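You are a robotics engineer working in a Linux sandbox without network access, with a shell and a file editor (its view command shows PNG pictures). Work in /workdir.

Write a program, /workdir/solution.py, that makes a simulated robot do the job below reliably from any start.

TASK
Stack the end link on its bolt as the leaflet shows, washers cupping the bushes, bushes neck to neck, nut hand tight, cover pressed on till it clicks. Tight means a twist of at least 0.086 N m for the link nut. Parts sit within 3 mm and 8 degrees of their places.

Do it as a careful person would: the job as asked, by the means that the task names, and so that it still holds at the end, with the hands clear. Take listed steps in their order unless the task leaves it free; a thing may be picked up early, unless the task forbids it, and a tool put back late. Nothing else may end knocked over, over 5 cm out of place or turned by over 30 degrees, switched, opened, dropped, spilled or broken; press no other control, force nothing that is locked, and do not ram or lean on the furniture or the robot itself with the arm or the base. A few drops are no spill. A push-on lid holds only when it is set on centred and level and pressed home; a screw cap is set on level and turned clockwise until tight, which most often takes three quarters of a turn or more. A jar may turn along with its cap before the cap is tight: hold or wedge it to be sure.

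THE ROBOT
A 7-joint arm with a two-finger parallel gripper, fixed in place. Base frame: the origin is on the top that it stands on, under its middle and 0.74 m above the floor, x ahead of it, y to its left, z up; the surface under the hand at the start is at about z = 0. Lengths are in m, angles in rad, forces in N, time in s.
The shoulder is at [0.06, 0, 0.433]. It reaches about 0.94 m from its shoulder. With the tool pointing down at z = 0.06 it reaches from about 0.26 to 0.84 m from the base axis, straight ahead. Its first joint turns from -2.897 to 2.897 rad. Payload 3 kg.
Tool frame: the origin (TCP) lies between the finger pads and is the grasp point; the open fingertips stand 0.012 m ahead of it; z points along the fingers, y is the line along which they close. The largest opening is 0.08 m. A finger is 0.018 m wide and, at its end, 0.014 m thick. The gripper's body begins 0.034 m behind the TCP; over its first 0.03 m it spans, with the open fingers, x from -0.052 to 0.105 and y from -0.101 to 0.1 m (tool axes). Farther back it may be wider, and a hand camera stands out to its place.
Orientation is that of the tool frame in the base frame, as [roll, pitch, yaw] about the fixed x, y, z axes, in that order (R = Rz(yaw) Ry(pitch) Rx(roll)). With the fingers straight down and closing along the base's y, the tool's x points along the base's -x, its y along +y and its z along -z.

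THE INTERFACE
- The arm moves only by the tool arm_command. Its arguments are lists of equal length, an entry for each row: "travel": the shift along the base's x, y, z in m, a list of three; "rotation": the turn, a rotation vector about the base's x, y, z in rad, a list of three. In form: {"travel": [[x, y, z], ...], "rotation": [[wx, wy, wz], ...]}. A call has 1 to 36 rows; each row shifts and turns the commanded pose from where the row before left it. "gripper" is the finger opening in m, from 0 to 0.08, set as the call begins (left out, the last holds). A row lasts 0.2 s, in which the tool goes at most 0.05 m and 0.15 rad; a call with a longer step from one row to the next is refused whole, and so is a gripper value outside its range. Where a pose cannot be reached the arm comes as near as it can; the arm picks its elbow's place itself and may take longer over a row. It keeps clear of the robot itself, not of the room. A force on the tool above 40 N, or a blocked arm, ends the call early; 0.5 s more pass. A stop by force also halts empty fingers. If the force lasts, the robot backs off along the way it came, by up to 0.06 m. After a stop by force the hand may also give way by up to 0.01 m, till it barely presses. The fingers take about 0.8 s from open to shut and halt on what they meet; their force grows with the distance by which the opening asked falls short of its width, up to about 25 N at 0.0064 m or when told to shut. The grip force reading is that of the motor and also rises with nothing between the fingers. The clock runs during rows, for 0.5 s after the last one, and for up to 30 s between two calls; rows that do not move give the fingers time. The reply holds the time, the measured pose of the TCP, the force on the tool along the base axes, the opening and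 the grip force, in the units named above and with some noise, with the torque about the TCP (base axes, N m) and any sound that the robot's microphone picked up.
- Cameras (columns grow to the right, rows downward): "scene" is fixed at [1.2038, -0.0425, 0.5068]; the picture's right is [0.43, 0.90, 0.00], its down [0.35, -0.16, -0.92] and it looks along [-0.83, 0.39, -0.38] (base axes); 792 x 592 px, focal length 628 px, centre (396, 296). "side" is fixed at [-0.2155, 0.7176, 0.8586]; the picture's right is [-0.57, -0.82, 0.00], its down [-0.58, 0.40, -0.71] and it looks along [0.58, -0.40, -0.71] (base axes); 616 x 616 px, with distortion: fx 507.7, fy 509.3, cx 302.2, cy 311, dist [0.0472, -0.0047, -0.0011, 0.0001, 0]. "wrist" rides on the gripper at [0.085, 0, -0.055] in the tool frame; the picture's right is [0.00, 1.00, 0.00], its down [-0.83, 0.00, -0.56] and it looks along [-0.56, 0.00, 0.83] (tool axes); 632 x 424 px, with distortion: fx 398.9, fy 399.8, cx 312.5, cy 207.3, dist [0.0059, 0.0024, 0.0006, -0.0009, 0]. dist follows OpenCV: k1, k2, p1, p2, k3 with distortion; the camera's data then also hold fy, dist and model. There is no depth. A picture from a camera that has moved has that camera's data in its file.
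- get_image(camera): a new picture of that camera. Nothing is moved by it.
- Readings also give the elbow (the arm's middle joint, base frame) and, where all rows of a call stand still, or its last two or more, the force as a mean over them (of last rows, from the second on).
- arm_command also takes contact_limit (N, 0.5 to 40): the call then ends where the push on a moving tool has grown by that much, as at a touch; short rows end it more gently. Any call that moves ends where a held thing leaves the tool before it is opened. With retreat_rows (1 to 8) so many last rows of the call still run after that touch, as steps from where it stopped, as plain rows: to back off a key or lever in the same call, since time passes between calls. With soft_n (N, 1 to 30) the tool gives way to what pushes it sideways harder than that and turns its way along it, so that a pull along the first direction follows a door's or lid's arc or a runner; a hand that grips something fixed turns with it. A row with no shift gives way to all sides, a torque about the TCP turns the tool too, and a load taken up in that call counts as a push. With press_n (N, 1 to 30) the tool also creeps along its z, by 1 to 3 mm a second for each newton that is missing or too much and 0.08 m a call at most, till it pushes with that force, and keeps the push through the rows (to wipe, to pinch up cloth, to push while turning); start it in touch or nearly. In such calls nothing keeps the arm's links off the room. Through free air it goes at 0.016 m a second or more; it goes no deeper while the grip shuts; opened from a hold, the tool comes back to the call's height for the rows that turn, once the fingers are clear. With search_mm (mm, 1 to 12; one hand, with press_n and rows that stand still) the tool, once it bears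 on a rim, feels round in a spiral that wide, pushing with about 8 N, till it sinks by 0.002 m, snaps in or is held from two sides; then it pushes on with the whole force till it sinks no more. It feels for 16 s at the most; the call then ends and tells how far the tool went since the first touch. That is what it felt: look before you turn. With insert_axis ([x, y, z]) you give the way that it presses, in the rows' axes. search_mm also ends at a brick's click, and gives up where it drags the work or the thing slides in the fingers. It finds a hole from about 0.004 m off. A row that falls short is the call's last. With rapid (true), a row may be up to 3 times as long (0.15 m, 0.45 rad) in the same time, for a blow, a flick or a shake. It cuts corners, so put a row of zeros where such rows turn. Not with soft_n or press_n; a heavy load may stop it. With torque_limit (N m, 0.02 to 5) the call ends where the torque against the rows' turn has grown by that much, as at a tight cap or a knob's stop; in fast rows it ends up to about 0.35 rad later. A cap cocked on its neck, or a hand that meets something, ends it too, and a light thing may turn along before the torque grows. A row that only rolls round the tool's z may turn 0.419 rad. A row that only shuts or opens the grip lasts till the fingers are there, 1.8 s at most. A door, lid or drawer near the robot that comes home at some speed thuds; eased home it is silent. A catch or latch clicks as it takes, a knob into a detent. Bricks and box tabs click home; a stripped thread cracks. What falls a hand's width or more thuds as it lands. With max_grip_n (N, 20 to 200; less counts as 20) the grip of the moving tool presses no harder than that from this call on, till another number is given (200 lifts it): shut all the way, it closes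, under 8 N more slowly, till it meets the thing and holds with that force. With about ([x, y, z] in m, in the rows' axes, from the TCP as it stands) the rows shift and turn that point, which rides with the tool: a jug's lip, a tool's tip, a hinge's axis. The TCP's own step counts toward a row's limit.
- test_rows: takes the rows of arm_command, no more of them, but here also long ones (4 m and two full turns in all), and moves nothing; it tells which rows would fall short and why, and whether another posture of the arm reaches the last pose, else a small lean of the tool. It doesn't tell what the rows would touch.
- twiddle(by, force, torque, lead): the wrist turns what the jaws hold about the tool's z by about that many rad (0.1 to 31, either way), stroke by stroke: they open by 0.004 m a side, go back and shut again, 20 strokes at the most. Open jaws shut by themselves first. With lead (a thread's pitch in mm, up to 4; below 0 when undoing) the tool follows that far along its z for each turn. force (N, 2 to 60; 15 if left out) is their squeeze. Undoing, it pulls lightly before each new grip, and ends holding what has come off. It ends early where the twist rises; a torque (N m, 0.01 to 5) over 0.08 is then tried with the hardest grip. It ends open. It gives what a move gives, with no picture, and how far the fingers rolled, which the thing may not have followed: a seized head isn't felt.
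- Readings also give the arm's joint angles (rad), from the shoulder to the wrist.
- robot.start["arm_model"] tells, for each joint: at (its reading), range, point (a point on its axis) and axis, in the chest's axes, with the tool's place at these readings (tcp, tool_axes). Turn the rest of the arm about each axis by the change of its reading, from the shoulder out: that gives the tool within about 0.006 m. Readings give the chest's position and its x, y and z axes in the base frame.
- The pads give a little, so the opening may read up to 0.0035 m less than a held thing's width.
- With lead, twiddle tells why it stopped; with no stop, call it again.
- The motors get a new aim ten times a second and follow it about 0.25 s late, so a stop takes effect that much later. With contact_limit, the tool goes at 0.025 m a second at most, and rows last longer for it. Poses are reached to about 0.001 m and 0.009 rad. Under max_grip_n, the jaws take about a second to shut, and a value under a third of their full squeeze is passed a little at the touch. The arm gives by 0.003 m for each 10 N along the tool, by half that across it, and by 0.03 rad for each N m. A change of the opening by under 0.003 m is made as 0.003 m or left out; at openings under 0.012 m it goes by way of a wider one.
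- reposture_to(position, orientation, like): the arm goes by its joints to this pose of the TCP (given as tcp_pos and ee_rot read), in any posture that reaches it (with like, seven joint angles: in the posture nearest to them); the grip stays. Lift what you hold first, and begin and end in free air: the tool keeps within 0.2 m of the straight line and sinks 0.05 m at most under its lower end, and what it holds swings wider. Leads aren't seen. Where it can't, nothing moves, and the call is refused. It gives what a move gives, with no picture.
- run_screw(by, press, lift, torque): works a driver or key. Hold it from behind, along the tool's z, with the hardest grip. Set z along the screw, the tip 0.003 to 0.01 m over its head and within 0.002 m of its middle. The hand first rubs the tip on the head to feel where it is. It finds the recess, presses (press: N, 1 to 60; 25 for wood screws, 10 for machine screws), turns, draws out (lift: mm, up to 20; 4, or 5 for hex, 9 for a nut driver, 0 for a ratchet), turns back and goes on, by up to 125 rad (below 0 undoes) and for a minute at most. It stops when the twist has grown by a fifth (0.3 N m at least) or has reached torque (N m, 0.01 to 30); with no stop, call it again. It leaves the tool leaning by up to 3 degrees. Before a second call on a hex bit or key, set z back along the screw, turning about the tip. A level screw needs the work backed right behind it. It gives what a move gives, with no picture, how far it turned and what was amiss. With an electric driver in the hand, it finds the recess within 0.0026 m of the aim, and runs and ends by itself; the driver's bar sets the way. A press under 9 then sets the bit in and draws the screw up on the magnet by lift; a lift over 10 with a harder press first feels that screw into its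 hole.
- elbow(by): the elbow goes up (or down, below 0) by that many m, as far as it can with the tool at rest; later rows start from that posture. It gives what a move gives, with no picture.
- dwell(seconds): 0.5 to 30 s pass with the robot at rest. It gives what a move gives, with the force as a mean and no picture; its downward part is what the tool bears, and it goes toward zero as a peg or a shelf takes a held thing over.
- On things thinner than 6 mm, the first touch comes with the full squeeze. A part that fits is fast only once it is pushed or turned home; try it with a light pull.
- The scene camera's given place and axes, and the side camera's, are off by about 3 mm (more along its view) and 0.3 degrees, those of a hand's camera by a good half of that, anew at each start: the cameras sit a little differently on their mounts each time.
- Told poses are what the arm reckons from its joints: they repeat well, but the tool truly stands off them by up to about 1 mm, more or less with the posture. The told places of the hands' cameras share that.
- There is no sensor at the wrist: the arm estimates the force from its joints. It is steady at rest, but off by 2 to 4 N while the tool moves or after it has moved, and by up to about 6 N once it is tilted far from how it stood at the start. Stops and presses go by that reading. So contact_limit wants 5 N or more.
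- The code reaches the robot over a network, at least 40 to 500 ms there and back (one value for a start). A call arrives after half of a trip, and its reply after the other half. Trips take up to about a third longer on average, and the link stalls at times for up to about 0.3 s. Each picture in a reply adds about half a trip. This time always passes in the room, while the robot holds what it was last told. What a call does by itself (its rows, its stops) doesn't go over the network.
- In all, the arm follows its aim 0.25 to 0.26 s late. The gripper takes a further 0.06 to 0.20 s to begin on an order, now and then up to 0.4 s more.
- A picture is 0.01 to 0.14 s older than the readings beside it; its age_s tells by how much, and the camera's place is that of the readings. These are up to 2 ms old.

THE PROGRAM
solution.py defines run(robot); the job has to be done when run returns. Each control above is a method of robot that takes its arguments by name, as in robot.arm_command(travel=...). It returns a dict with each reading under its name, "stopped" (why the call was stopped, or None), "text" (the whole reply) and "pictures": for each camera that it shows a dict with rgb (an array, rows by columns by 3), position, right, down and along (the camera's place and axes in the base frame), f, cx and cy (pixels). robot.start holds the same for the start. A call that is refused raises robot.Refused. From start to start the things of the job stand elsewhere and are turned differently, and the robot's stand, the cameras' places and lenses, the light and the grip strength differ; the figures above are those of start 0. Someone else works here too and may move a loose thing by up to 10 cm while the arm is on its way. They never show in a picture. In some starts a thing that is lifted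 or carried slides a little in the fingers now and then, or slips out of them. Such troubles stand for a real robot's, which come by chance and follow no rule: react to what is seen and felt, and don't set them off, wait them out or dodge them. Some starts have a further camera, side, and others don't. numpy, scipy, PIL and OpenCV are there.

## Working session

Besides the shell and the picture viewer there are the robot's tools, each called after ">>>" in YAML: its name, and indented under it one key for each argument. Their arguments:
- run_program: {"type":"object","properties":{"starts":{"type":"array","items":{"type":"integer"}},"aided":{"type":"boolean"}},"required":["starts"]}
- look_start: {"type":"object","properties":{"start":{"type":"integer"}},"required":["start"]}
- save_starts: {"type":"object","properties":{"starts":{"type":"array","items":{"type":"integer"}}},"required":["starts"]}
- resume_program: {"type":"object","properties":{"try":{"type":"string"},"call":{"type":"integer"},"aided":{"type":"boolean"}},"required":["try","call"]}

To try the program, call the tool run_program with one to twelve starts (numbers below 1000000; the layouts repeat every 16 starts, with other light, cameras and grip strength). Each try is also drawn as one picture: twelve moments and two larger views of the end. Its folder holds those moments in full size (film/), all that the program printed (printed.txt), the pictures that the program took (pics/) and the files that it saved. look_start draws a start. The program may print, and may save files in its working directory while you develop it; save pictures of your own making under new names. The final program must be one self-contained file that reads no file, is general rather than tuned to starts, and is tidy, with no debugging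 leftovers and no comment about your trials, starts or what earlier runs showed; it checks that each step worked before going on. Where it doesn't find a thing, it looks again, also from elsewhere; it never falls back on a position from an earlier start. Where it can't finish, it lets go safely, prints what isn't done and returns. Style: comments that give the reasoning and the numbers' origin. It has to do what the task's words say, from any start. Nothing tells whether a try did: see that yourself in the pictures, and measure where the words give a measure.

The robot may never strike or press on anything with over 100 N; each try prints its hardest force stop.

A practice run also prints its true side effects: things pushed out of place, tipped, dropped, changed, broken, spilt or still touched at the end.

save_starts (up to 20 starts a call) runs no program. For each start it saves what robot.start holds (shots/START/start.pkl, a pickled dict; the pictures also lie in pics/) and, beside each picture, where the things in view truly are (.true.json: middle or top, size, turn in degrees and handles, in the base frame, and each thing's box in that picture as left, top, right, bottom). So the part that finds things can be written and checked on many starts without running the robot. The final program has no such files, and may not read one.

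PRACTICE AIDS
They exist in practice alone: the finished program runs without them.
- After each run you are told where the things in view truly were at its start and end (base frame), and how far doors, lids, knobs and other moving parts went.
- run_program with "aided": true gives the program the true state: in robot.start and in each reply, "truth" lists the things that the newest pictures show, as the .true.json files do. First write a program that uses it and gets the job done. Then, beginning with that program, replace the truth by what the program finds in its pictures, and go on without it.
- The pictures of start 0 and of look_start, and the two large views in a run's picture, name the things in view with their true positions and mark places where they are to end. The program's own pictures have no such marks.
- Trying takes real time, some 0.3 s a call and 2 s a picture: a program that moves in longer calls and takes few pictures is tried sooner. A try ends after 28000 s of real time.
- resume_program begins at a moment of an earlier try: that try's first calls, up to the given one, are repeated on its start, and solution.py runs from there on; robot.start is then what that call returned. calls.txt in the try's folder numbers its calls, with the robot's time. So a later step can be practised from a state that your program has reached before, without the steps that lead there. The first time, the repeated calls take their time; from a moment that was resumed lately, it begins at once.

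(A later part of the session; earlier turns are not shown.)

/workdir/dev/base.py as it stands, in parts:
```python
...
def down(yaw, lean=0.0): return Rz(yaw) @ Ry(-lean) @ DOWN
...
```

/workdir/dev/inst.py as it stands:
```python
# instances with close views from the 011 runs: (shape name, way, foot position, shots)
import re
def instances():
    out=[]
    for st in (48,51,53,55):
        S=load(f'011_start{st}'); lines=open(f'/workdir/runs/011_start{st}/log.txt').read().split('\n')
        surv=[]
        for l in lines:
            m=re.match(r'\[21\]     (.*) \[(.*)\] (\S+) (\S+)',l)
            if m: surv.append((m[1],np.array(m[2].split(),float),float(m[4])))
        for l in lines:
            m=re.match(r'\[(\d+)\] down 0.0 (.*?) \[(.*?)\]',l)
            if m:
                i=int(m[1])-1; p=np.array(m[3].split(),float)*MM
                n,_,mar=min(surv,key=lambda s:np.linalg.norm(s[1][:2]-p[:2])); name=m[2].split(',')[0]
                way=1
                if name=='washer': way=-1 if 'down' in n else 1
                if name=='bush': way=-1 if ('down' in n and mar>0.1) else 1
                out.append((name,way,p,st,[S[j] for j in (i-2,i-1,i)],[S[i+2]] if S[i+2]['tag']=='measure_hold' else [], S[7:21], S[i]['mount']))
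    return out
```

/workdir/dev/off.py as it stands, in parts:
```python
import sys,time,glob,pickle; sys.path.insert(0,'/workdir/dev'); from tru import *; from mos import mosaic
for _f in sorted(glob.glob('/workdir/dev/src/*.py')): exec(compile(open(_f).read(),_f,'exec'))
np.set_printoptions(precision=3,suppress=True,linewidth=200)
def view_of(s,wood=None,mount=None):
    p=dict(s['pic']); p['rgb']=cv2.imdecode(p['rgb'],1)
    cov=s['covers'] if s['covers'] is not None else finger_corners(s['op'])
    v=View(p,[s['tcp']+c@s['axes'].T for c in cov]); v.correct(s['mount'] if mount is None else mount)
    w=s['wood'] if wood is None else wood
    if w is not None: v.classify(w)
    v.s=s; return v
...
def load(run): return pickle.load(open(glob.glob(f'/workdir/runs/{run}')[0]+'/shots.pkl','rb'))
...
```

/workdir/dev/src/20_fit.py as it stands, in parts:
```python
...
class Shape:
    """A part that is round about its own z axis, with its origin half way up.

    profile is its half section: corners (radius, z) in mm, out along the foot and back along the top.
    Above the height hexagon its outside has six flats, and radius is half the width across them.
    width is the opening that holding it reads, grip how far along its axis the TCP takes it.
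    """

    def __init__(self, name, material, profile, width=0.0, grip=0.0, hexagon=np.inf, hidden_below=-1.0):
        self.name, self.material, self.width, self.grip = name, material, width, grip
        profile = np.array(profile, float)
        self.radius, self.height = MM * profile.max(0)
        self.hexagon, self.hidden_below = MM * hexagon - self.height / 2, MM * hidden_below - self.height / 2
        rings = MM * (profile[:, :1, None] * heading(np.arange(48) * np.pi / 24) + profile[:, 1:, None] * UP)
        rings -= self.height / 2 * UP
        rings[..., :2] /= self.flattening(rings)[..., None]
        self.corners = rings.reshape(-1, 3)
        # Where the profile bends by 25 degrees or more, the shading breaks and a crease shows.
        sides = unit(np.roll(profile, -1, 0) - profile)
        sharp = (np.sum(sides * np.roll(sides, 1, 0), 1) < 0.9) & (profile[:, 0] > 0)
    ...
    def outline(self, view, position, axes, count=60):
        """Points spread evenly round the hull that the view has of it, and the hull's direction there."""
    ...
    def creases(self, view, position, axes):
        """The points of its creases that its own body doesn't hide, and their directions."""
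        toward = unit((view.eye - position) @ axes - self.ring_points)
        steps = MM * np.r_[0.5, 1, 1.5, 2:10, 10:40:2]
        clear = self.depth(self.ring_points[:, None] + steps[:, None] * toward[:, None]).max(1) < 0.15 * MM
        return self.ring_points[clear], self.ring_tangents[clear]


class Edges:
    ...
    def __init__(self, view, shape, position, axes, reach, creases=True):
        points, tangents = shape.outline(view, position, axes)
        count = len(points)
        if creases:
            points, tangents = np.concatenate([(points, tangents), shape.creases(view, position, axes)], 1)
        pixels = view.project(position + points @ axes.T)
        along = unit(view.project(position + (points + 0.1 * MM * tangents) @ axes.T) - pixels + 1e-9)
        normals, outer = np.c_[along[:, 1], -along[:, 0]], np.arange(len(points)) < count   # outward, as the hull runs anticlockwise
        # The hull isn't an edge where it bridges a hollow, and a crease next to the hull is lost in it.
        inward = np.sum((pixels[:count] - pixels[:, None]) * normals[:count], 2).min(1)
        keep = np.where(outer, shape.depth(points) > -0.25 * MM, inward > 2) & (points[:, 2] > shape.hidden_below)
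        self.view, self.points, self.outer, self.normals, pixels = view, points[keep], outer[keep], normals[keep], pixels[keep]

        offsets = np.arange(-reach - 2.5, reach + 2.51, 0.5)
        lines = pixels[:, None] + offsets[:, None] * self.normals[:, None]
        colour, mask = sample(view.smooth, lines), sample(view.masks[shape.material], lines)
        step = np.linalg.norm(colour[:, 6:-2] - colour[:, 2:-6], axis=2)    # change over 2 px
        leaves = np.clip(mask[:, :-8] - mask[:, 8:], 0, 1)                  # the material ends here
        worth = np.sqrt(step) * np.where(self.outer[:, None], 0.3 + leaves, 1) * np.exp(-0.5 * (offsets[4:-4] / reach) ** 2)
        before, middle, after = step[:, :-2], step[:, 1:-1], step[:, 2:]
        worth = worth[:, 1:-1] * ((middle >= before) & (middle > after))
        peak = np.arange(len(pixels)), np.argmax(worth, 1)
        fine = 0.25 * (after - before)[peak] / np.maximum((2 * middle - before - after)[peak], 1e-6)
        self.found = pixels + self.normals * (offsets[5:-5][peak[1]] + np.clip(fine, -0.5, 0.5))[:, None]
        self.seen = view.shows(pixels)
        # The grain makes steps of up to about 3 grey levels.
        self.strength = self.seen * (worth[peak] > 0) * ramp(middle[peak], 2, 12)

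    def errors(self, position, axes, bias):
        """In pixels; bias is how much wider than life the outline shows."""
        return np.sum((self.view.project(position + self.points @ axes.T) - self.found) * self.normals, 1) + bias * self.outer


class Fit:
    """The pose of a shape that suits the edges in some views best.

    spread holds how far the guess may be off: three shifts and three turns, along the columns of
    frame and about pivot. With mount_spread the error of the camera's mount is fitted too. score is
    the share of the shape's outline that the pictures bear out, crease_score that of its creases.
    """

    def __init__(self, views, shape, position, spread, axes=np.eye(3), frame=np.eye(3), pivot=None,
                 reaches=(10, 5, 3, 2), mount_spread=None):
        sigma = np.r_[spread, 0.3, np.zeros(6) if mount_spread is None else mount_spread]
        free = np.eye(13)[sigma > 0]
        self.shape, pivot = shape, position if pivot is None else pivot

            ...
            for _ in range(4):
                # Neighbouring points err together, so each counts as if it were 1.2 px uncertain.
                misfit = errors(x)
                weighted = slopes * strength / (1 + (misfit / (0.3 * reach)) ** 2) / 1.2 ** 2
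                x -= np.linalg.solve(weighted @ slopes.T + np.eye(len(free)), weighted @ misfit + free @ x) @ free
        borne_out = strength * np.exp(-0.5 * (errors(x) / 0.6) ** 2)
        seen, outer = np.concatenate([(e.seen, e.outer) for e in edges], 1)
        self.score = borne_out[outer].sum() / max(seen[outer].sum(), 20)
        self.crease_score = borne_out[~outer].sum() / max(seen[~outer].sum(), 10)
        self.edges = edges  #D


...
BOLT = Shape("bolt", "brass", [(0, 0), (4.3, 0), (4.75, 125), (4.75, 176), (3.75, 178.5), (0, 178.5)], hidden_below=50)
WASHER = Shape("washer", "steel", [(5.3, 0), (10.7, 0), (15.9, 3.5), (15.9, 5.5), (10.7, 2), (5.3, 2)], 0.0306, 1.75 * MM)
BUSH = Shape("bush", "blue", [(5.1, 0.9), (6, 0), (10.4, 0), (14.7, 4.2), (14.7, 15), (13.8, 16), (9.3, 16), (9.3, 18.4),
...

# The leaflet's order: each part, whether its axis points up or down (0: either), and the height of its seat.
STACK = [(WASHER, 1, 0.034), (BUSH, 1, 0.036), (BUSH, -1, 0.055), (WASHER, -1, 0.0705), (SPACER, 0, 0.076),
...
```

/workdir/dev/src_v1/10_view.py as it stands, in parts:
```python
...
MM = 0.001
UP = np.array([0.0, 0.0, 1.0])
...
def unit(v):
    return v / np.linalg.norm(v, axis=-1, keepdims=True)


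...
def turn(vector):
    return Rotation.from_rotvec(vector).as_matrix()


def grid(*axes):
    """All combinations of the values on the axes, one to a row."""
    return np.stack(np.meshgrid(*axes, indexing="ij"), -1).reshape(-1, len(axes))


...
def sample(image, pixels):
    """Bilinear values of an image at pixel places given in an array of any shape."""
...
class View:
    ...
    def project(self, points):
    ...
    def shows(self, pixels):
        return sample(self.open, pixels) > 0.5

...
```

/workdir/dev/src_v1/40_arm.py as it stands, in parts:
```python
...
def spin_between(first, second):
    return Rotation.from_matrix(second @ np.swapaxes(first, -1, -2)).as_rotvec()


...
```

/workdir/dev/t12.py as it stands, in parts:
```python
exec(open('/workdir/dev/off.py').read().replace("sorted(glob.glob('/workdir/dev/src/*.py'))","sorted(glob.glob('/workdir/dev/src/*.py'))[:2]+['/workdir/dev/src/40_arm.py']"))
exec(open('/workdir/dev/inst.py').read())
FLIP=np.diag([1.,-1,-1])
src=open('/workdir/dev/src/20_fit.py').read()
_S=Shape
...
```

View /workdir/dev/m.png

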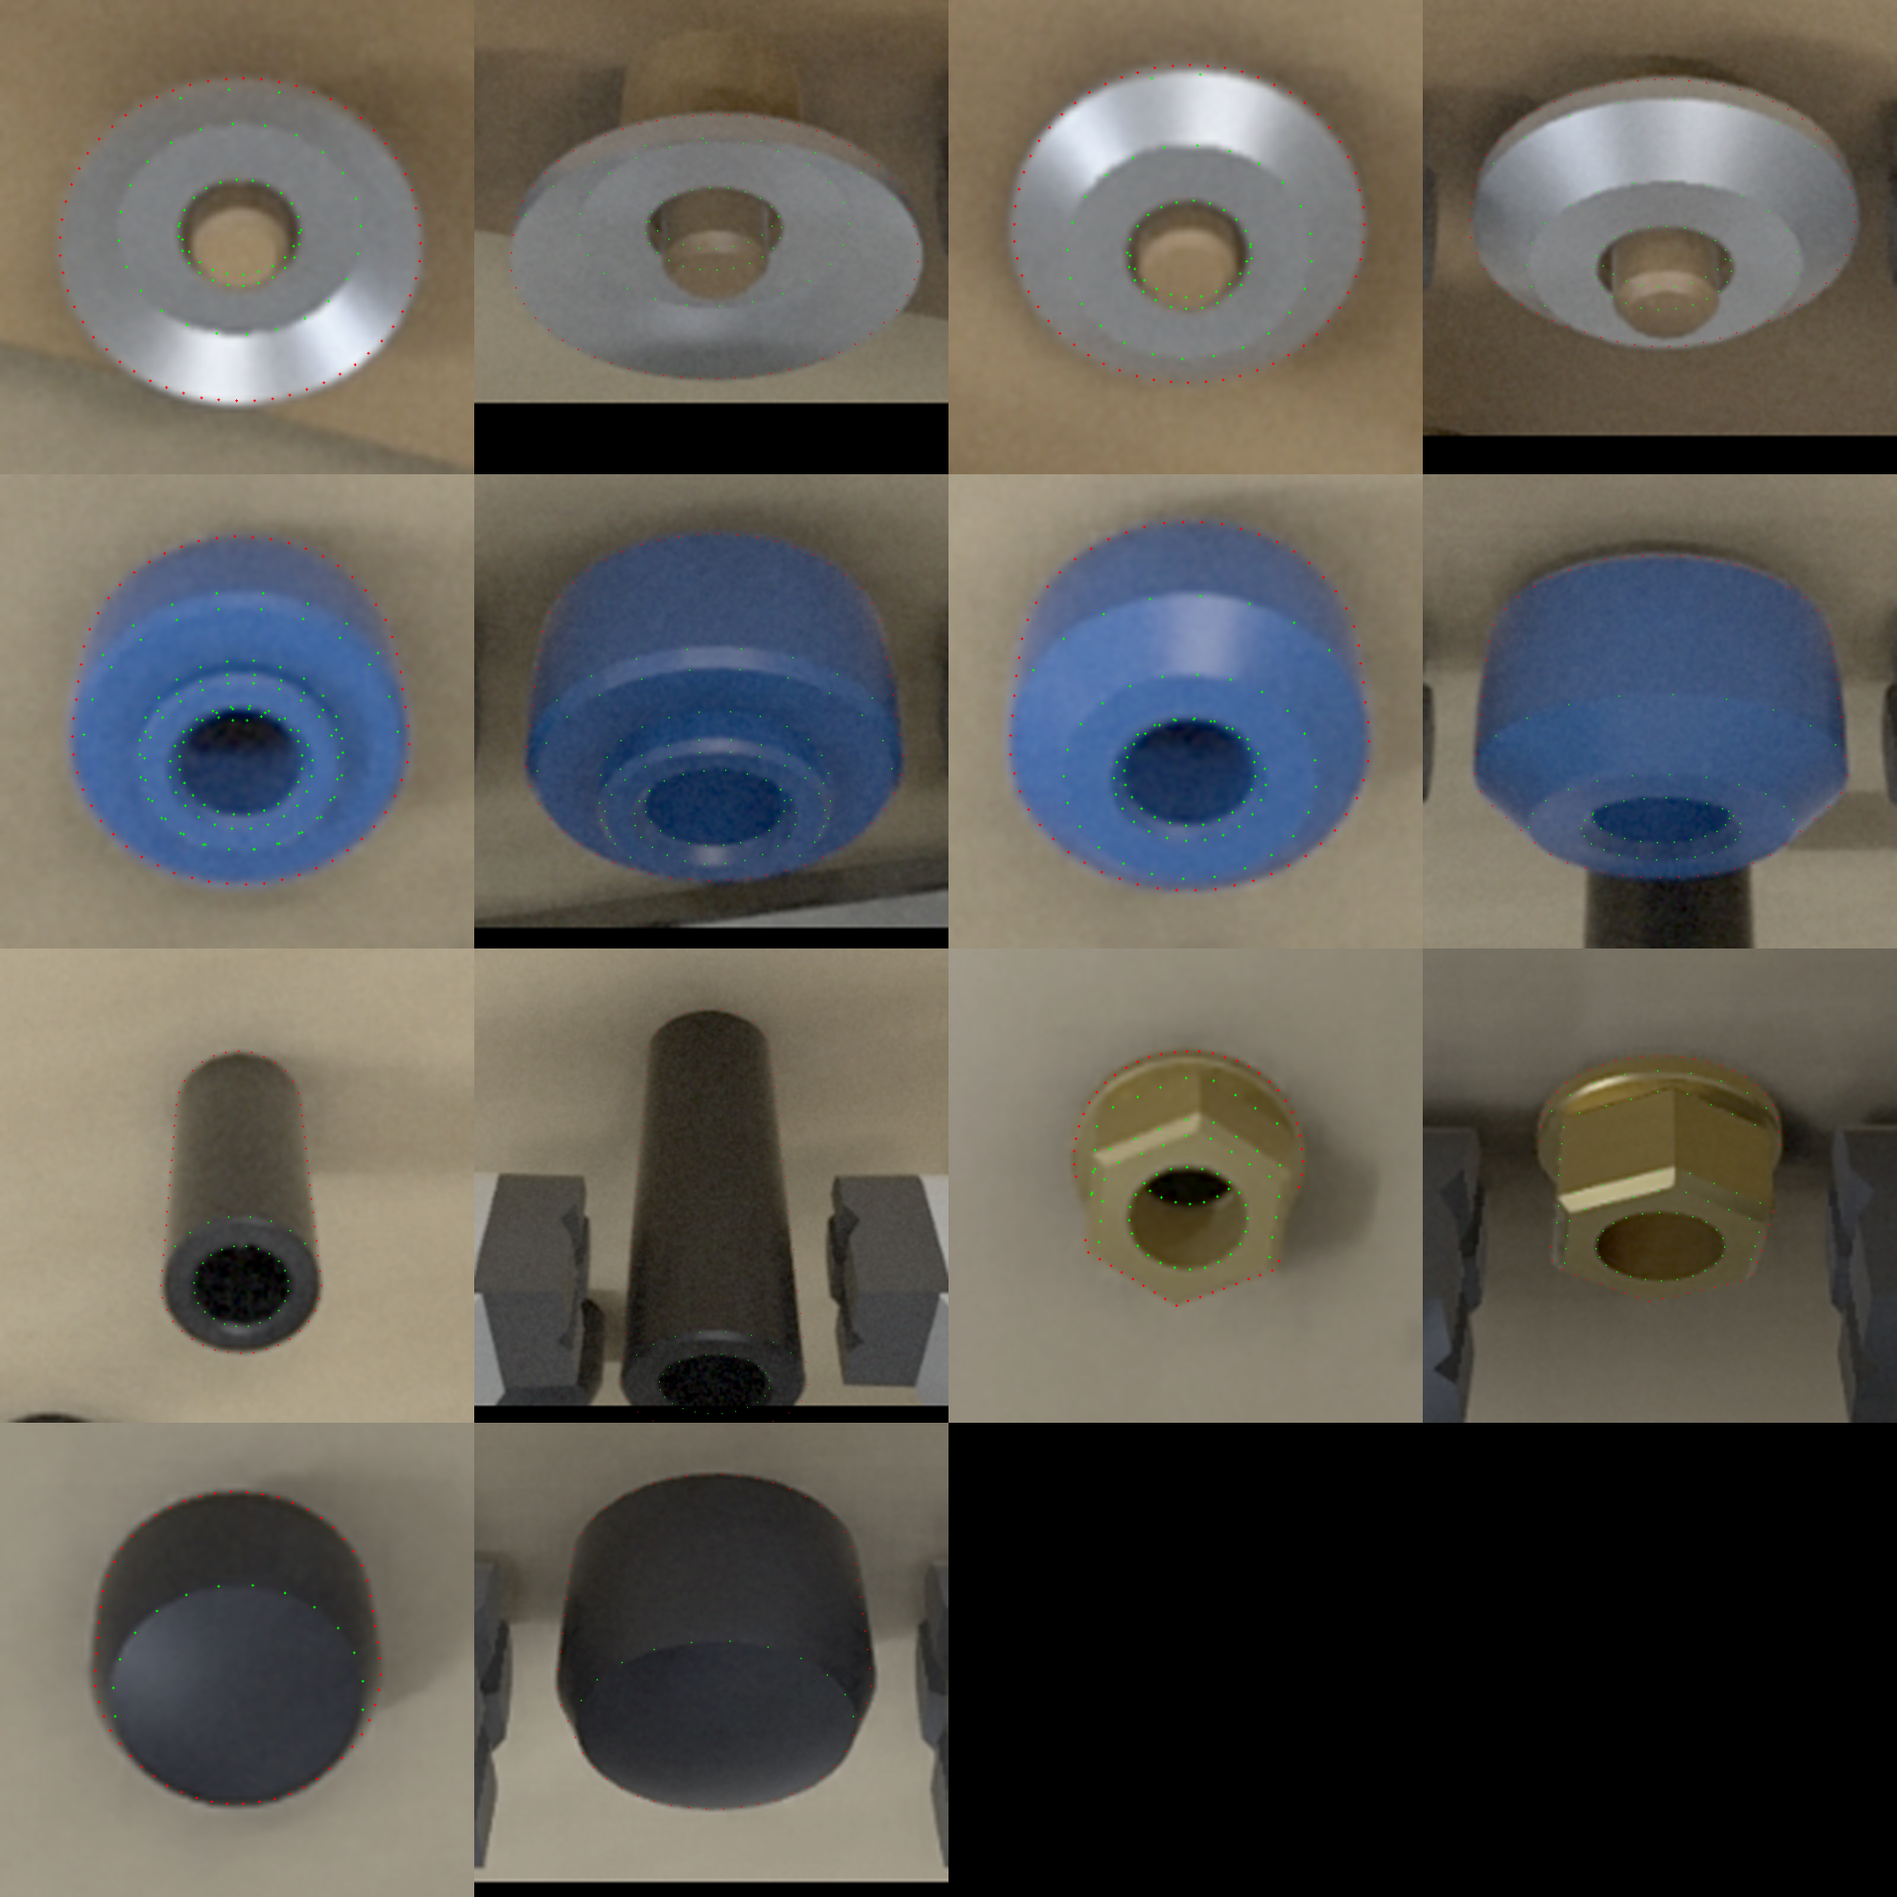

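```bash
cd /workdir; python3 - <<'EOF'
import re
s=open('dev/src/20_fit.py').read()
a=s.index('WASHER = Shape'); b=s.index("# The leaflet's order")
s=s[:a]+'''WASHER = Shape("washer", "steel", [(5.5, 0), (11, 0), (15.95, 3.5), (15.95, 5.5), (11, 2), (5.5, 2)], 0.0306, 1.75 * MM)
BUSH = Shape("bush", "blue", [(5.4, 1), (6.2, 0), (10.3, 0), (14.9, 3.85), (14.9, 15), (13.9, 16), (8.95, 16), (8.95, 18.3),
                              (8.4, 19), (6.2, 19), (5.4, 18)], 0.0294)
SPACER = Shape("spacer", "black", [(5.5, 0), (9.35, 0), (9.35, 50), (5.5, 50)], 0.0189, 15 * MM)
NUT = Shape("nut", "brass", [(5.15, 0), (10.4, 0), (10.4, 1.6), (8.5, 2.7), (8.5, 10), (7.5, 11), (5.15, 11)], 0.0166, 10 * MM, 2.5)
COVER = Shape("cover", "black", [(10.5, 0), (12.7, 0), (12.7, 11.3), (10.9, 15), (6, 16.8), (0, 17.4), (0, 15), (10.5, 11)], 0.025, 6.5 * MM)

'''+s[b:]
open('dev/src/20_fit.py','w').write(s)
EOF
cat > dev/t11.py <<'EOF'
exec(open('/workdir/dev/off.py').read().replace("sorted(glob.glob('/workdir/dev/src/*.py'))","sorted(glob.glob('/workdir/dev/src/*.py'))[:2]+['/workdir/dev/src/40_arm.py']"))
exec(open('/workdir/dev/inst.py').read())
SH={s.name:s for s in (WASHER,BUSH,SPACER,NUT,COVER)}
FLIP=np.diag([1.,-1,-1])
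I=instances()
def likeness(e,f,pw=0.5,sig=1.0):
    v=e.view; px=v.project(f.position+e.points@f.axes.T)
    hull=v.project(f.position+f.shape.outline(v,f.position,f.axes)[0]@f.axes.T)
    lo=hull.min(0)-4; hi=hull.max(0)+4; st=max((hi-lo).max()/70,0.7)
    G=grid(np.arange(lo[0],hi[0],st),np.arange(lo[1],hi[1],st))
    G=G[(np.linalg.norm(G-hull.mean(0),axis=1)<np.linalg.norm(hi-lo)/2*0.78)&v.shows(G)]
    if len(G)<100: return 0
    gx=sample(v.smooth,G+[1,0])-sample(v.smooth,G-[1,0]); gy=sample(v.smooth,G+[0,1])-sample(v.smooth,G-[0,1])
    g=np.sqrt((gx**2+gy**2).sum(1))**pw
    d=G[:,None]-px; across=np.sum(d*e.normals,2); along=d[...,0]*e.normals[:,1]-d[...,1]*e.normals[:,0]
    L=(hi-lo).max()/20
    m=np.exp(-0.5*((across/sig/1.3)**2+(along/L)**4)).max(1)
    return np.corrcoef(m,g)[0,1]
def explained(e,f):
    v=e.view; px=v.project(f.position+e.points@f.axes.T)
    hull=v.project(f.position+f.shape.outline(v,f.position,f.axes)[0]@f.axes.T)
    size=np.ptp(hull,axis=0).max()
    G=hull.mean(0)+ (hull-hull.mean(0))[:,None]*np.linspace(0.1,0.92,30)[:,None]; G=G.reshape(-1,2); G=G[v.shows(G)]
    if len(G)<100: return 0
    gx=sample(v.smooth,G+[1,0])-sample(v.smooth,G-[1,0]); gy=sample(v.smooth,G+[0,1])-sample(v.smooth,G-[0,1])
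    g=np.sqrt((gx**2+gy**2).sum(1))**0.5
    d=G[:,None]-px; across=np.sum(d*e.normals,2); along=d[...,0]*e.normals[:,1]-d[...,1]*e.normals[:,0]
    m=np.exp(-0.5*((across/1.3)**2+(along/(size/20))**4)).max(1)
    return np.corrcoef(m,g)[0,1]
for name,way,p,st,shots,held,surv,mount in I:
    sh=SH[name]; V=[view_of(s) for s in shots]
    if sh is SPACER: continue
    SV=[view_of(s,shots[0]['wood'],mount) for s in surv]; SV=[v for v in SV if v.shows(v.project(p+sh.corners)).all() and sample(v.masks[sh.material],v.project(p+UP*sh.height/2+sh.corners*0.7)).mean()>0.4]
    out=[]
    for VV in (SV,V[:1],V[:2],V):
      r=[]
      for w in (way,-way):
        if not VV: r.append([0]*4); continue
        f=max((Fit(VV,sh,p+UP*sh.height/2,[2*MM]*3+[0,0,0.2*(sh is NUT)],turn(a*UP)@(np.eye(3) if w>0 else FLIP),reaches=(8,4,3,2)) for a in ((0,.35,.7) if sh is NUT else (0,))),key=lambda f:f.score)
        r.append([f.score,f.crease_score,np.mean([likeness(e,f) for e in f.edges]),np.mean([explained(e,f) for e in f.edges])])
      out.append(' '.join('%5.2f'%x for x in np.subtract(*r))+' (%.2f)'%r[0][3])
    print(st,'%6s %2d'%(name,way),len(SV),' | '.join(out))
EOF
python3 dev/t11.py
```

```text
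48 washer  1 9  0.00  0.44  0.12  0.17 (0.25) | -0.00  0.62  0.24  0.44 (0.45) | -0.00  0.52  0.22  0.33 (0.42) |  0.17  0.45  0.25  0.38 (0.41)
48   bush  1 8 -0.01  0.01 -0.04 -0.10 (0.33) |  0.00  0.08  0.04  0.05 (0.60) |  0.01  0.07  0.05  0.13 (0.65) |  0.05  0.09  0.10  0.20 (0.66)
48   bush -1 7  0.00  0.29  0.12  0.27 (0.66) |  0.01  0.30  0.29  0.39 (0.75) |  0.03  0.31  0.27  0.38 (0.76) |  0.09  0.29  0.29  0.34 (0.75)
48 washer -1 9 -0.00  0.56  0.24  0.59 (0.48) | -0.02  0.54  0.27  0.63 (0.47) | -0.01  0.52  0.21  0.48 (0.49) |  0.11  0.45  0.37  0.54 (0.54)
48 washer  1 5 -0.01  0.30 -0.01 -0.15 (0.07) |  0.00  0.55  0.25  0.41 (0.44) |  0.00  0.49  0.23  0.36 (0.44) |  0.06  0.43  0.23  0.38 (0.43)
48   bush  1 5  0.00 -0.06 -0.07 -0.15 (0.25) | -0.00  0.03  0.02  0.04 (0.61) |  0.02  0.06  0.05  0.13 (0.68) |  0.08  0.06  0.10  0.17 (0.69)
51 washer  1 6  0.01  0.33 -0.00 -0.08 (0.12) | -0.08  0.56  0.46  0.54 (0.61) | -0.04  0.31  0.40  0.43 (0.55) |  0.10  0.39  0.40  0.50 (0.57)
51   bush  1 9 -0.00  0.00  0.00 -0.01 (0.48) |  0.01  0.08  0.18  0.28 (0.68) |  0.00  0.03  0.16  0.29 (0.66) |  0.05  0.05  0.18  0.29 (0.66)
51   bush -1 9  0.01  0.28  0.14  0.25 (0.74) |  0.02  0.39  0.33  0.41 (0.87) | -0.00  0.42  0.32  0.43 (0.89) |  0.02  0.39  0.30  0.39 (0.80)
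51 washer -1 4  0.00  0.27 -0.03 -0.05 (0.14) | -0.00  0.61  0.65  0.94 (0.82) | -0.04  0.47  0.63  0.86 (0.75) |  0.12  0.45  0.65  0.79 (0.74)
53 washer  1 4  0.01  0.46  0.03 -0.03 (0.13) |  0.00  0.61  0.26  0.47 (0.47) | -0.00  0.49  0.25  0.36 (0.43) |  0.19  0.44  0.34  0.40 (0.41)
53   bush  1 9  0.00 -0.02  0.01 -0.01 (0.49) |  0.01  0.01  0.05  0.07 (0.66) |  0.01  0.01  0.03  0.12 (0.69) |  0.07  0.02  0.09  0.17 (0.69)
53   bush -1 9  0.00  0.25  0.14  0.24 (0.60) |  0.00  0.30  0.32  0.43 (0.76) |  0.01  0.34  0.31  0.43 (0.76) |  0.07  0.32  0.33  0.40 (0.77)
53 washer -1 4  0.01  0.32 -0.03 -0.03 (0.13) | -0.04  0.44  0.21  0.56 (0.45) | -0.00  0.43  0.18  0.43 (0.49) |  0.27  0.49  0.42  0.54 (0.55)
53 washer  1 3 -0.00  0.29 -0.02 -0.24 (0.03) |  0.01  0.57  0.29  0.49 (0.50) |  0.00  0.47  0.28  0.41 (0.46) |  0.06  0.42  0.29  0.44 (0.45)
53   bush  1 9 -0.00  0.02  0.04  0.02 (0.48) |  0.00  0.06  0.08  0.22 (0.76) |  0.09  0.09  0.10  0.20 (0.72) |  0.15  0.15  0.14  0.25 (0.73)
53   bush -1 7  0.00  0.32  0.13  0.28 (0.76) |  0.01  0.30  0.32  0.42 (0.76) | -0.00  0.34  0.31  0.42 (0.78) |  0.07  0.34  0.32  0.42 (0.79)
53 washer -1 5  0.03  0.43  0.03  0.15 (0.23) | -0.02  0.53  0.28  0.64 (0.52) | -0.00  0.46  0.21  0.48 (0.53) |  0.25  0.54  0.40  0.56 (0.58)
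53    nut  1 6  0.04  0.35  0.22  0.51 (0.37) |  0.27  0.39  0.48  0.57 (0.66) |  0.31  0.47  0.52  0.58 (0.65) |  0.27  0.55  0.55  0.59 (0.63)
53  cover  1 3  0.12  0.29  0.04 -0.02 (0.22) |  0.15  0.30  0.27  0.44 (0.53) |  0.27  0.21  0.27  0.38 (0.45) |  0.31  0.18  0.29  0.31 (0.39)
55 washer  1 7 -0.00  0.40  0.09  0.06 (0.20) |  0.00  0.62  0.43  0.63 (0.62) |  0.00  0.50  0.41  0.54 (0.59) |  0.07  0.45  0.42  0.56 (0.56)
55 washer  1 3 -0.02  0.31  0.01 -0.17 (0.08) | -0.01  0.54  0.51  0.71 (0.65) |  0.02  0.39  0.43  0.57 (0.61) |  0.08  0.39  0.42  0.56 (0.58)
55   bush  1 8  0.00 -0.04  0.01 -0.01 (0.49) |  0.01  0.04  0.18  0.23 (0.76) |  0.01  0.05  0.20  0.26 (0.77) |  0.09  0.03  0.21  0.25 (0.74)
55   bush -1 10  0.00  0.24  0.14  0.24 (0.65) |  0.01  0.25  0.28  0.35 (0.68) | -0.00  0.29  0.28  0.37 (0.67) |  0.03  0.27  0.29  0.38 (0.66)
55 washer -1 6  0.03  0.46  0.11  0.33 (0.33) | -0.01  0.50  0.29  0.68 (0.53) |  0.02  0.53  0.26  0.54 (0.56) |  0.20  0.53  0.42  0.61 (0.60)
```

```bash
cd /workdir; python3 - <<'EOF'
s=open('dev/src/20_fit.py').read()
s=s.replace('''    width is the opening that holding it reads, grip how far along its axis the TCP takes it.
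    """

    def __init__(self, name, material, profile, width=0.0, grip=0.0, hexagon=np.inf, hidden_below=-1.0):
        self.name, self.material, self.width, self.grip = name, material, width, grip
''','''    width is the opening that holding it reads, grip how far along its axis the TCP takes it.
    handicap makes up for a top whose creases are fainter than those of the foot.
    """

    def __init__(self, name, material, profile, width=0.0, grip=0.0, hexagon=np.inf, hidden_below=-1.0, handicap=0.0):
        self.name, self.material, self.width, self.grip, self.handicap = name, material, width, grip, handicap
''')
s=s.replace('''        self.view, self.points, self.outer, self.normals, pixels = view, points[keep], outer[keep], normals[keep], pixels[keep]
''','''        self.view, self.hull = view, pixels[:count]
        self.points, self.outer, self.normals, pixels = points[keep], outer[keep], normals[keep], pixels[keep]
''')
s=s.replace('''* self.normals, 1) + bias * self.outer

''','''* self.normals, 1) + bias * self.outer

    def likeness(self, position, axes):
        """Within the outline, the correlation of the picture's steps with nearness to the shape's edges."""
        middle, spacing = self.hull.mean(0), np.ptp(self.hull, axis=0).max() / 20
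        spots = (middle + (self.hull[::2] - middle) * np.linspace(0.1, 0.92, 30)[:, None, None]).reshape(-1, 2)
        spots = spots[self.view.shows(spots)]
        if len(spots) < 100 or not len(self.points):
            return 0.0
        steps = [sample(self.view.smooth, spots + d) - sample(self.view.smooth, spots - d) for d in np.eye(2)]
        off = spots[:, None] - self.view.project(position + self.points @ axes.T)
        across, along = np.sum(off * self.normals, 2), np.sum(off * self.normals[:, ::-1] * [1, -1], 2)
        near = np.exp(-0.5 * ((across / 1.3) ** 2 + (along / spacing) ** 4).min(1))
        return np.nan_to_num(np.corrcoef(near, np.sum(np.square(steps), (0, 2)) ** 0.25)[0, 1])

''')
s=s.replace('''the share of the shape's outline that the pictures bear out, crease_score that of its creases.''','''the share of the shape's outline that the pictures bear out. merit adds that of its creases and
    the likeness within; it is about 2 for the true pose, and 0.3 or more less for the part upside down.''')
s=s.replace('''        self.crease_score = borne_out[~outer].sum() / max(seen[~outer].sum(), 10)
''','''        facing = [self.axes[:, 2] @ unit(view.eye - self.position) for view in views]
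        self.merit = (self.score + borne_out[~outer].sum() / max(seen[~outer].sum(), 10) + shape.handicap * np.mean(facing)
                      + np.mean([e.likeness(self.position, self.axes) for e in edges]))
''')
s=s.replace('(8.4, 19), (6.2, 19), (5.4, 18)], 0.0294)','(8.4, 19), (6.2, 19), (5.4, 18)], 0.0294, handicap=0.15)')
s=s.replace('0.0166, 10 * MM, 2.5)','0.0166, MM, 2.5)').replace('0.025, 6.5 * MM)','0.025)')
open('dev/src/20_fit.py','w').write(s)
EOF
cat > dev/t13.py <<'EOF'
exec(open('/workdir/dev/off.py').read().replace("sorted(glob.glob('/workdir/dev/src/*.py'))","sorted(glob.glob('/workdir/dev/src/*.py'))[:2]+['/workdir/dev/src/40_arm.py']"))
exec(open('/workdir/dev/inst.py').read())
SH={s.name:s for s in (WASHER,BUSH,SPACER,NUT,COVER)}
FLIP=np.diag([1.,-1,-1])
I=instances(); SS={st:load(f'011_start{st}') for st in (48,51,53,55)}
ims=[]
for name,way,p,st,shots,held,surv,mount in sorted(I,key=lambda x:x[:2]):
    sh=SH[name]; V=[view_of(s) for s in shots]
    f=max((Fit(V,sh,p+UP*sh.height/2,[2*MM]*3+[0,0,0.2*(sh is NUT)],turn(a*UP)@(np.eye(3) if way>0 else FLIP),reaches=(8,4,3,2)) for a in ((0,.35,.7) if sh is NUT else (0,))),key=lambda f:f.merit)
    i=[k for k,s in enumerate(SS[st]) if s['time']==shots[-1]['time']][0]
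    if not held: continue
    g=SS[st][i+1]; off=(f.position-g['tcp'])@g['axes']; off[1]=0; ax=g['axes'].T@f.axes
    out=[]
    for s in SS[st][i+1:i+4]:
        v=view_of(s); t=time.time()
        h=Fit([v],sh,s['tcp']+s['axes']@off,[2*MM,0.3*MM,2*MM,0,0.1,0.3*(sh is NUT)],s['axes']@ax,frame=s['axes'],pivot=s['tcp'],reaches=(10,5,3,2,2))
        d=(h.position-s['tcp'])@s['axes']-off; r=spin_between(ax,s['axes'].T@h.axes)
        foot=d-way*(s['axes'].T@h.axes[:,2]-ax[:,2])*sh.height/2
        out.append('%5.2f %5.2f %5.2f r%5.2f (%.2f %.2f b%5.2f)'%(*foot*1000,r[1],h.score,h.merit,h.bias))
    print(st,'%6s %2d %.2f'%(name,way,f.merit),' | '.join(out))
EOF
python3 dev/t13.py
```

```text
48   bush -1 2.06  0.58  0.11 -0.34 r-0.00 (0.74 1.91 b 0.00) |  0.30  0.38 -0.51 r 0.00 (0.78 2.03 b-0.08) |  0.88  0.18 -0.39 r 0.00 (0.73 2.00 b-0.06)
51   bush -1 2.24  0.29  0.00 -0.24 r 0.00 (0.68 1.99 b-0.04) |  0.30  0.02  0.02 r-0.00 (0.72 2.04 b-0.06) |  0.07 -0.24  0.27 r-0.00 (0.73 2.03 b-0.08)
53   bush -1 2.12 -0.21 -0.26  0.20 r 0.00 (0.69 2.04 b-0.04) | -0.05 -0.18  0.10 r 0.00 (0.62 1.89 b-0.07) | -0.20 -0.50  0.05 r 0.00 (0.65 1.95 b-0.04)
53   bush -1 2.20  0.21 -0.24 -0.03 r 0.00 (0.72 2.08 b-0.09) |  0.21 -0.35  0.02 r 0.00 (0.71 1.99 b-0.06) | -0.04 -0.43  0.04 r 0.00 (0.70 2.00 b-0.07)
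55   bush -1 1.83 -0.01 -0.10 -0.35 r 0.00 (0.68 1.92 b-0.05) |  0.09 -0.20 -0.60 r 0.00 (0.72 1.89 b-0.05) |  0.25 -0.15 -0.06 r 0.00 (0.70 1.85 b-0.05)
48   bush  1 2.11  3.98  0.20 -2.08 r 0.10 (0.40 0.88 b 0.25) |  1.06  0.36 -0.41 r 0.00 (0.67 1.84 b 0.06) |  1.96  0.16 -0.96 r 0.05 (0.50 1.02 b 0.16)
48   bush  1 2.26  0.40  0.32  0.13 r-0.00 (0.68 2.11 b-0.02) |  0.38  0.28  0.80 r-0.00 (0.72 2.15 b-0.04) |  0.49 -0.34  0.13 r 0.00 (0.65 2.08 b-0.02)
51   bush  1 2.12  1.86  0.05 -0.33 r 0.08 (0.47 1.22 b 0.21) |  2.51  0.09 -0.71 r 0.09 (0.44 1.33 b 0.28) |  1.98 -0.01 -0.81 r 0.08 (0.49 1.31 b 0.25)
53   bush  1 2.26 -0.13 -0.36  0.44 r 0.00 (0.71 2.15 b 0.01) |  0.03 -0.02  0.05 r 0.01 (0.75 2.28 b 0.02) |  0.16 -0.46 -0.07 r 0.02 (0.67 1.79 b 0.07)
53   bush  1 2.16  1.27 -0.27 -2.00 r 0.17 (0.44 0.56 b-0.06) | -0.07  0.10  0.14 r 0.01 (0.70 2.14 b-0.15) |  0.31 -0.36 -0.09 r 0.00 (0.64 2.12 b-0.13)
55   bush  1 2.32 -0.36 -0.11  0.26 r 0.01 (0.75 2.31 b-0.04) | -0.77 -0.13  0.17 r 0.01 (0.74 2.13 b-0.06) | -0.82  0.17  0.40 r 0.01 (0.76 2.16 b-0.03)
53  cover  1 1.44  0.20 -0.38  0.22 r 0.01 (0.80 1.31 b 0.02) |  0.47 -0.16 -0.04 r 0.01 (0.83 1.51 b 0.03) |  0.33 -0.10  0.10 r 0.02 (0.75 1.38 b 0.01)
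53    nut  1 1.98  0.01 -0.37  0.18 r-0.00 (0.60 2.04 b-0.04) |  0.16 -0.04  1.10 r-0.01 (0.61 1.99 b-0.04) |  0.38 -0.17  1.14 r 0.19 (0.57 0.92 b 0.02)
48 spacer  1 1.65 -1.13  0.02  0.05 r-0.02 (0.62 1.50 b-0.07) | -0.95  0.10  0.33 r-0.01 (0.45 1.42 b-0.09) | -0.85  0.17  0.27 r-0.02 (0.54 1.46 b 0.03)
53 spacer  1 1.88 -2.13 -0.21  1.56 r-0.08 (0.67 0.77 b-0.01) | -1.44 -0.37  0.67 r-0.04 (0.61 0.98 b 0.06) | -1.71 -0.24  0.62 r-0.05 (0.59 1.05 b 0.07)
55 spacer  1 1.95 -1.15 -0.08  0.13 r-0.02 (0.68 1.32 b 0.01) | -1.02 -0.07  0.52 r-0.01 (0.59 1.72 b 0.04) | -0.76  0.01  0.64 r-0.01 (0.60 1.54 b 0.00)
48 washer -1 1.75  0.43  0.13 -0.22 r-0.00 (0.78 2.15 b 0.11) |  0.79  0.26 -0.27 r 0.00 (0.75 2.10 b 0.06) |  0.17  0.15 -0.10 r 0.00 (0.72 2.11 b 0.05)
51 washer -1 1.92 -1.80 -0.27  0.48 r 0.06 (0.74 0.93 b-0.06) |  0.13  0.07  0.07 r 0.00 (0.76 2.50 b 0.10) |  0.16 -0.05 -0.12 r 0.00 (0.80 2.58 b 0.11)
53 washer -1 1.94  0.11 -0.35  0.28 r 0.00 (0.78 2.16 b 0.10) |  0.08 -0.24 -0.08 r 0.01 (0.63 2.19 b 0.05) | -0.14  0.05  0.11 r 0.00 (0.67 2.24 b 0.05)
53 washer -1 2.01 -0.17 -0.14  0.17 r 0.00 (0.85 2.22 b 0.11) | -0.26 -0.04  0.14 r 0.00 (0.73 2.27 b 0.07) | -0.04 -0.22  0.09 r-0.00 (0.79 2.16 b 0.07)
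55 washer -1 2.00  0.22  0.06 -0.21 r 0.00 (0.82 2.17 b 0.09) | -0.19 -0.05 -0.51 r 0.00 (0.70 2.06 b 0.08) | -0.17  0.20 -0.70 r 0.00 (0.77 2.06 b 0.06)
48 washer  1 1.81  0.17  0.45 -0.00 r-0.01 (0.77 1.59 b 0.07) |  0.27  0.07 -0.13 r-0.01 (0.76 1.73 b 0.06) | -0.16  0.07 -0.03 r-0.01 (0.72 1.72 b 0.10)
48 washer  1 1.86 -1.44  0.02  0.13 r 0.05 (0.79 0.95 b-0.02) |  0.59  0.18  0.47 r-0.00 (0.74 1.72 b 0.03) | -0.07  0.45  0.32 r-0.01 (0.73 1.76 b 0.08)
51 washer  1 1.75 -1.75 -0.12  0.30 r 0.05 (0.76 1.21 b-0.00) | -1.93 -0.06 -0.06 r 0.06 (0.74 1.07 b 0.08) | -1.93 -0.00 -0.02 r 0.06 (0.72 1.17 b 0.10)
53 washer  1 1.71 -0.74 -0.24  0.36 r-0.00 (0.82 1.72 b 0.09) | -1.39  0.06  0.29 r 0.06 (0.73 1.19 b 0.03) | -0.78  0.04  0.31 r-0.00 (0.79 2.15 b 0.07)
53 washer  1 1.81 -0.82 -0.02  0.41 r-0.00 (0.78 1.70 b 0.06) | -2.14 -0.03  0.96 r 0.06 (0.72 1.13 b 0.03) | -0.59 -0.27  0.66 r-0.00 (0.69 2.06 b 0.06)
55 washer  1 1.95 -1.89 -0.02  0.73 r 0.06 (0.76 1.15 b 0.02) | -0.87 -0.05  0.65 r 0.00 (0.68 2.14 b 0.09) | -0.82 -0.14  0.62 r 0.00 (0.73 1.96 b 0.11)
```

```bash
cd /workdir; python3 - <<'EOF'
s=open('dev/src/20_fit.py').read()
s=s.replace('[(5.5, 0), (9.35, 0), (9.35, 50), (5.5, 50)]','[(5.5, 0), (8.8, 0), (9.4, 0.6), (9.4, 49.4), (8.8, 50), (5.5, 50)]')
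open('dev/src/20_fit.py','w').write(s)
s=open('dev/t13.py').read()
a=s.index("        h=Fit([v]"); b=s.index("        d=(h.position")
s=s[:a]+'''        e=np.random.uniform(-1,1,3)*[4*MM,6*MM,.3]*(s is SS[st][i+3]); 
        p0=s['tcp']+s['axes']@(turn([0,e[2],0])@off+[e[0],0,e[1]]); a0=s['axes']@turn([0,e[2],0])@ax; A=s['axes']
        def ft(dx,dz,r,reaches):
            R=turn(r*A[:,1]); return Fit([v],sh,s['tcp']+R@(p0-s['tcp'])+A@[dx,0,dz],[1.5*MM,0.4*MM,1.5*MM,0,0.05,0.1*(sh is NUT)],R@a0,frame=A,pivot=s['tcp'],reaches=reaches)
        h=ft(0,0,0,(3,3,2,2))
        if s is SS[st][i+3]:
            H=sorted((ft(dx,dz,r,(8,5,3)) for dx,dz,r in grid([-4*MM,0,4*MM],[-6*MM,-2*MM,2*MM,6*MM],[-.3,-.15,0,.15,.3])),key=lambda f:-f.merit)[:3]
            H=[Fit([v],sh,f.position,[1.5*MM,0.4*MM,1.5*MM,0,0.05,0.1*(sh is NUT)],f.axes,frame=A,pivot=s['tcp'],reaches=(3,3,2,2)) for f in H]
            h=max(H+[h],key=lambda f:f.merit); out.append('%.1fs'%(time.time()-t))
'''+s[b:]
open('dev/t13.py','w').write(s)
EOF
python3 dev/t13.py
```

```text
48   bush -1 2.06  0.55  0.12 -0.32 r-0.00 (0.73 1.91 b 0.02) |  0.24  0.39 -0.48 r-0.00 (0.77 2.02 b-0.08) | 1.2s |  0.93  0.19 -0.43 r 0.00 (0.74 2.00 b-0.07)
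51   bush -1 2.24  0.28  0.00 -0.23 r 0.00 (0.68 1.99 b-0.03) |  0.29  0.02  0.02 r-0.00 (0.72 2.04 b-0.06) | 1.2s |  0.08 -0.25  0.26 r-0.00 (0.73 2.03 b-0.08)
53   bush -1 2.12 -0.21 -0.26  0.20 r 0.00 (0.70 2.04 b-0.05) | -0.05 -0.19  0.10 r 0.00 (0.62 1.89 b-0.08) | 1.1s | -0.25 -0.52  0.08 r 0.00 (0.64 1.95 b-0.04)
53   bush -1 2.20  0.22 -0.24 -0.04 r 0.00 (0.72 2.09 b-0.08) |  0.19 -0.36  0.04 r 0.00 (0.71 1.99 b-0.05) | 1.1s | -0.06 -0.45  0.05 r 0.00 (0.69 2.01 b-0.06)
55   bush -1 1.83 -0.01 -0.11 -0.35 r 0.00 (0.68 1.92 b-0.04) |  0.04 -0.20 -0.58 r 0.00 (0.72 1.90 b-0.05) | 1.1s |  0.29 -0.16 -0.08 r 0.00 (0.70 1.85 b-0.07)
48   bush  1 2.11  0.51 -0.05 -0.36 r 0.00 (0.69 2.02 b 0.06) |  0.90  0.37 -0.29 r 0.00 (0.67 1.98 b 0.09) | 1.5s |  0.59  0.20 -0.31 r 0.00 (0.68 2.00 b 0.03)
48   bush  1 2.26  0.39  0.32  0.14 r-0.00 (0.67 2.11 b-0.01) | -0.36  0.12 -0.00 r 0.01 (0.22 0.67 b-0.01) | 1.5s |  0.42 -0.37  0.17 r 0.00 (0.67 2.10 b-0.00)
51   bush  1 2.12 -0.19  0.07  0.52 r 0.01 (0.75 2.23 b-0.02) |  0.40  0.09  0.11 r 0.00 (0.75 2.22 b-0.02) | 1.4s | -0.07  0.01  0.03 r 0.00 (0.75 2.24 b-0.01)
53   bush  1 2.26 -0.12 -0.37  0.43 r 0.00 (0.70 2.15 b 0.01) | -0.01 -0.02  0.07 r 0.01 (0.74 2.27 b 0.02) | 1.4s | -0.29 -0.47  0.14 r 0.01 (0.77 2.27 b 0.03)
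53   bush  1 2.16  0.03 -0.24 -0.32 r 0.00 (0.65 1.95 b 0.05) | -0.06  0.10  0.13 r 0.01 (0.69 2.14 b-0.14) | 1.2s |  0.30 -0.38 -0.08 r 0.01 (0.64 2.13 b-0.13)
55   bush  1 2.32 -0.35 -0.11  0.25 r 0.01 (0.75 2.31 b-0.04) | -0.75 -0.13  0.16 r 0.01 (0.74 2.13 b-0.07) | 1.5s | -0.86  0.17  0.42 r 0.01 (0.75 2.16 b-0.01)
53  cover  1 1.44  0.21 -0.39  0.21 r 0.01 (0.80 1.32 b 0.02) |  0.44 -0.16 -0.02 r 0.01 (0.83 1.51 b 0.04) | 0.9s |  0.23 -0.11  0.18 r 0.02 (0.75 1.39 b 0.05)
53    nut  1 1.98  0.02 -0.38  0.18 r-0.00 (0.60 2.04 b-0.05) | -0.58 -0.04 -0.06 r 0.00 (0.26 0.77 b 0.02) | 1.0s |  0.37 -0.03  1.48 r-0.01 (0.67 2.03 b 0.01)
48 spacer  1 1.40 -0.87  0.02  0.71 r-0.00 (0.58 1.21 b-0.13) | -0.55  0.06  0.77 r-0.00 (0.45 1.05 b-0.02) | 0.9s | -0.92  0.19  1.44 r 0.01 (0.54 1.19 b 0.02)
53 spacer  1 1.60 -0.32 -0.28  0.73 r-0.00 (0.62 1.24 b-0.14) | -0.36 -0.35  0.54 r 0.01 (0.69 1.35 b-0.06) | 0.9s | -0.32 -0.24 -0.12 r-0.02 (0.64 1.18 b-0.17)
55 spacer  1 1.68 -0.84 -0.10  0.84 r 0.01 (0.63 1.35 b-0.08) | -0.50 -0.12  0.91 r 0.01 (0.55 1.28 b-0.08) | 0.9s | -0.78 -0.02  1.86 r 0.02 (0.54 1.58 b-0.03)
48 washer -1 1.75  0.39  0.13 -0.20 r-0.00 (0.78 2.15 b 0.11) |  0.70  0.27 -0.21 r 0.00 (0.75 2.09 b 0.08) | 0.9s |  0.21  0.15 -0.12 r 0.00 (0.73 2.11 b 0.04)
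51 washer -1 1.92  0.31 -0.23 -0.23 r 0.00 (0.72 2.18 b 0.12) |  0.12  0.07  0.08 r 0.00 (0.76 2.51 b 0.09) | 0.9s |  0.24 -0.05 -0.17 r 0.00 (0.80 2.58 b 0.09)
53 washer -1 1.94  0.11 -0.36  0.28 r 0.00 (0.78 2.16 b 0.10) |  0.10 -0.24 -0.08 r 0.01 (0.63 2.19 b 0.05) | 1.0s |  0.10  0.05 -0.05 r 0.01 (0.67 2.25 b 0.04)
53 washer -1 2.01 -0.18 -0.14  0.18 r 0.00 (0.85 2.22 b 0.12) | -0.25 -0.05  0.13 r 0.00 (0.73 2.27 b 0.06) | 1.0s | -0.13 -0.22  0.16 r-0.00 (0.79 2.16 b 0.08)
55 washer -1 2.00  0.22  0.06 -0.21 r 0.00 (0.82 2.17 b 0.09) | -0.20 -0.05 -0.50 r 0.00 (0.70 2.07 b 0.10) | 1.0s | -0.29  0.20 -0.62 r 0.00 (0.78 2.07 b 0.07)
48 washer  1 1.81  0.16  0.46  0.01 r-0.01 (0.77 1.60 b 0.08) |  0.25  0.08 -0.12 r-0.01 (0.76 1.73 b 0.07) | 1.0s |  0.13  0.06 -0.22 r-0.00 (0.72 1.73 b 0.07)
48 washer  1 1.86 -0.07 -0.00  0.02 r-0.01 (0.83 1.69 b 0.08) |  0.56  0.18  0.49 r-0.00 (0.75 1.73 b 0.03) | 1.1s | -0.20  0.49  0.40 r-0.01 (0.74 1.78 b 0.10)
51 washer  1 1.75 -0.14 -0.14  0.06 r-0.00 (0.76 1.98 b 0.10) |  0.05 -0.07 -0.57 r 0.00 (0.74 2.01 b 0.14) | 1.0s | -0.25  0.04 -0.34 r 0.00 (0.75 1.93 b 0.12)
53 washer  1 1.71 -0.67 -0.24  0.32 r-0.00 (0.82 1.72 b 0.08) | -0.39  0.04  0.38 r-0.00 (0.82 2.25 b 0.08) | 1.1s | -0.83  0.04  0.34 r-0.00 (0.79 2.16 b 0.08)
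53 washer  1 1.81 -0.74 -0.02  0.36 r-0.00 (0.78 1.71 b 0.07) | -0.50 -0.03  0.61 r 0.00 (0.65 2.07 b 0.06) | 1.1s | -0.72 -0.28  0.74 r-0.01 (0.69 2.06 b 0.07)
55 washer  1 1.95 -0.54 -0.03  0.63 r 0.00 (0.73 1.88 b 0.08) | -0.80 -0.05  0.60 r 0.00 (0.68 2.14 b 0.08) | 1.0s | -0.81 -0.15  0.61 r 0.00 (0.73 1.97 b 0.11)
```

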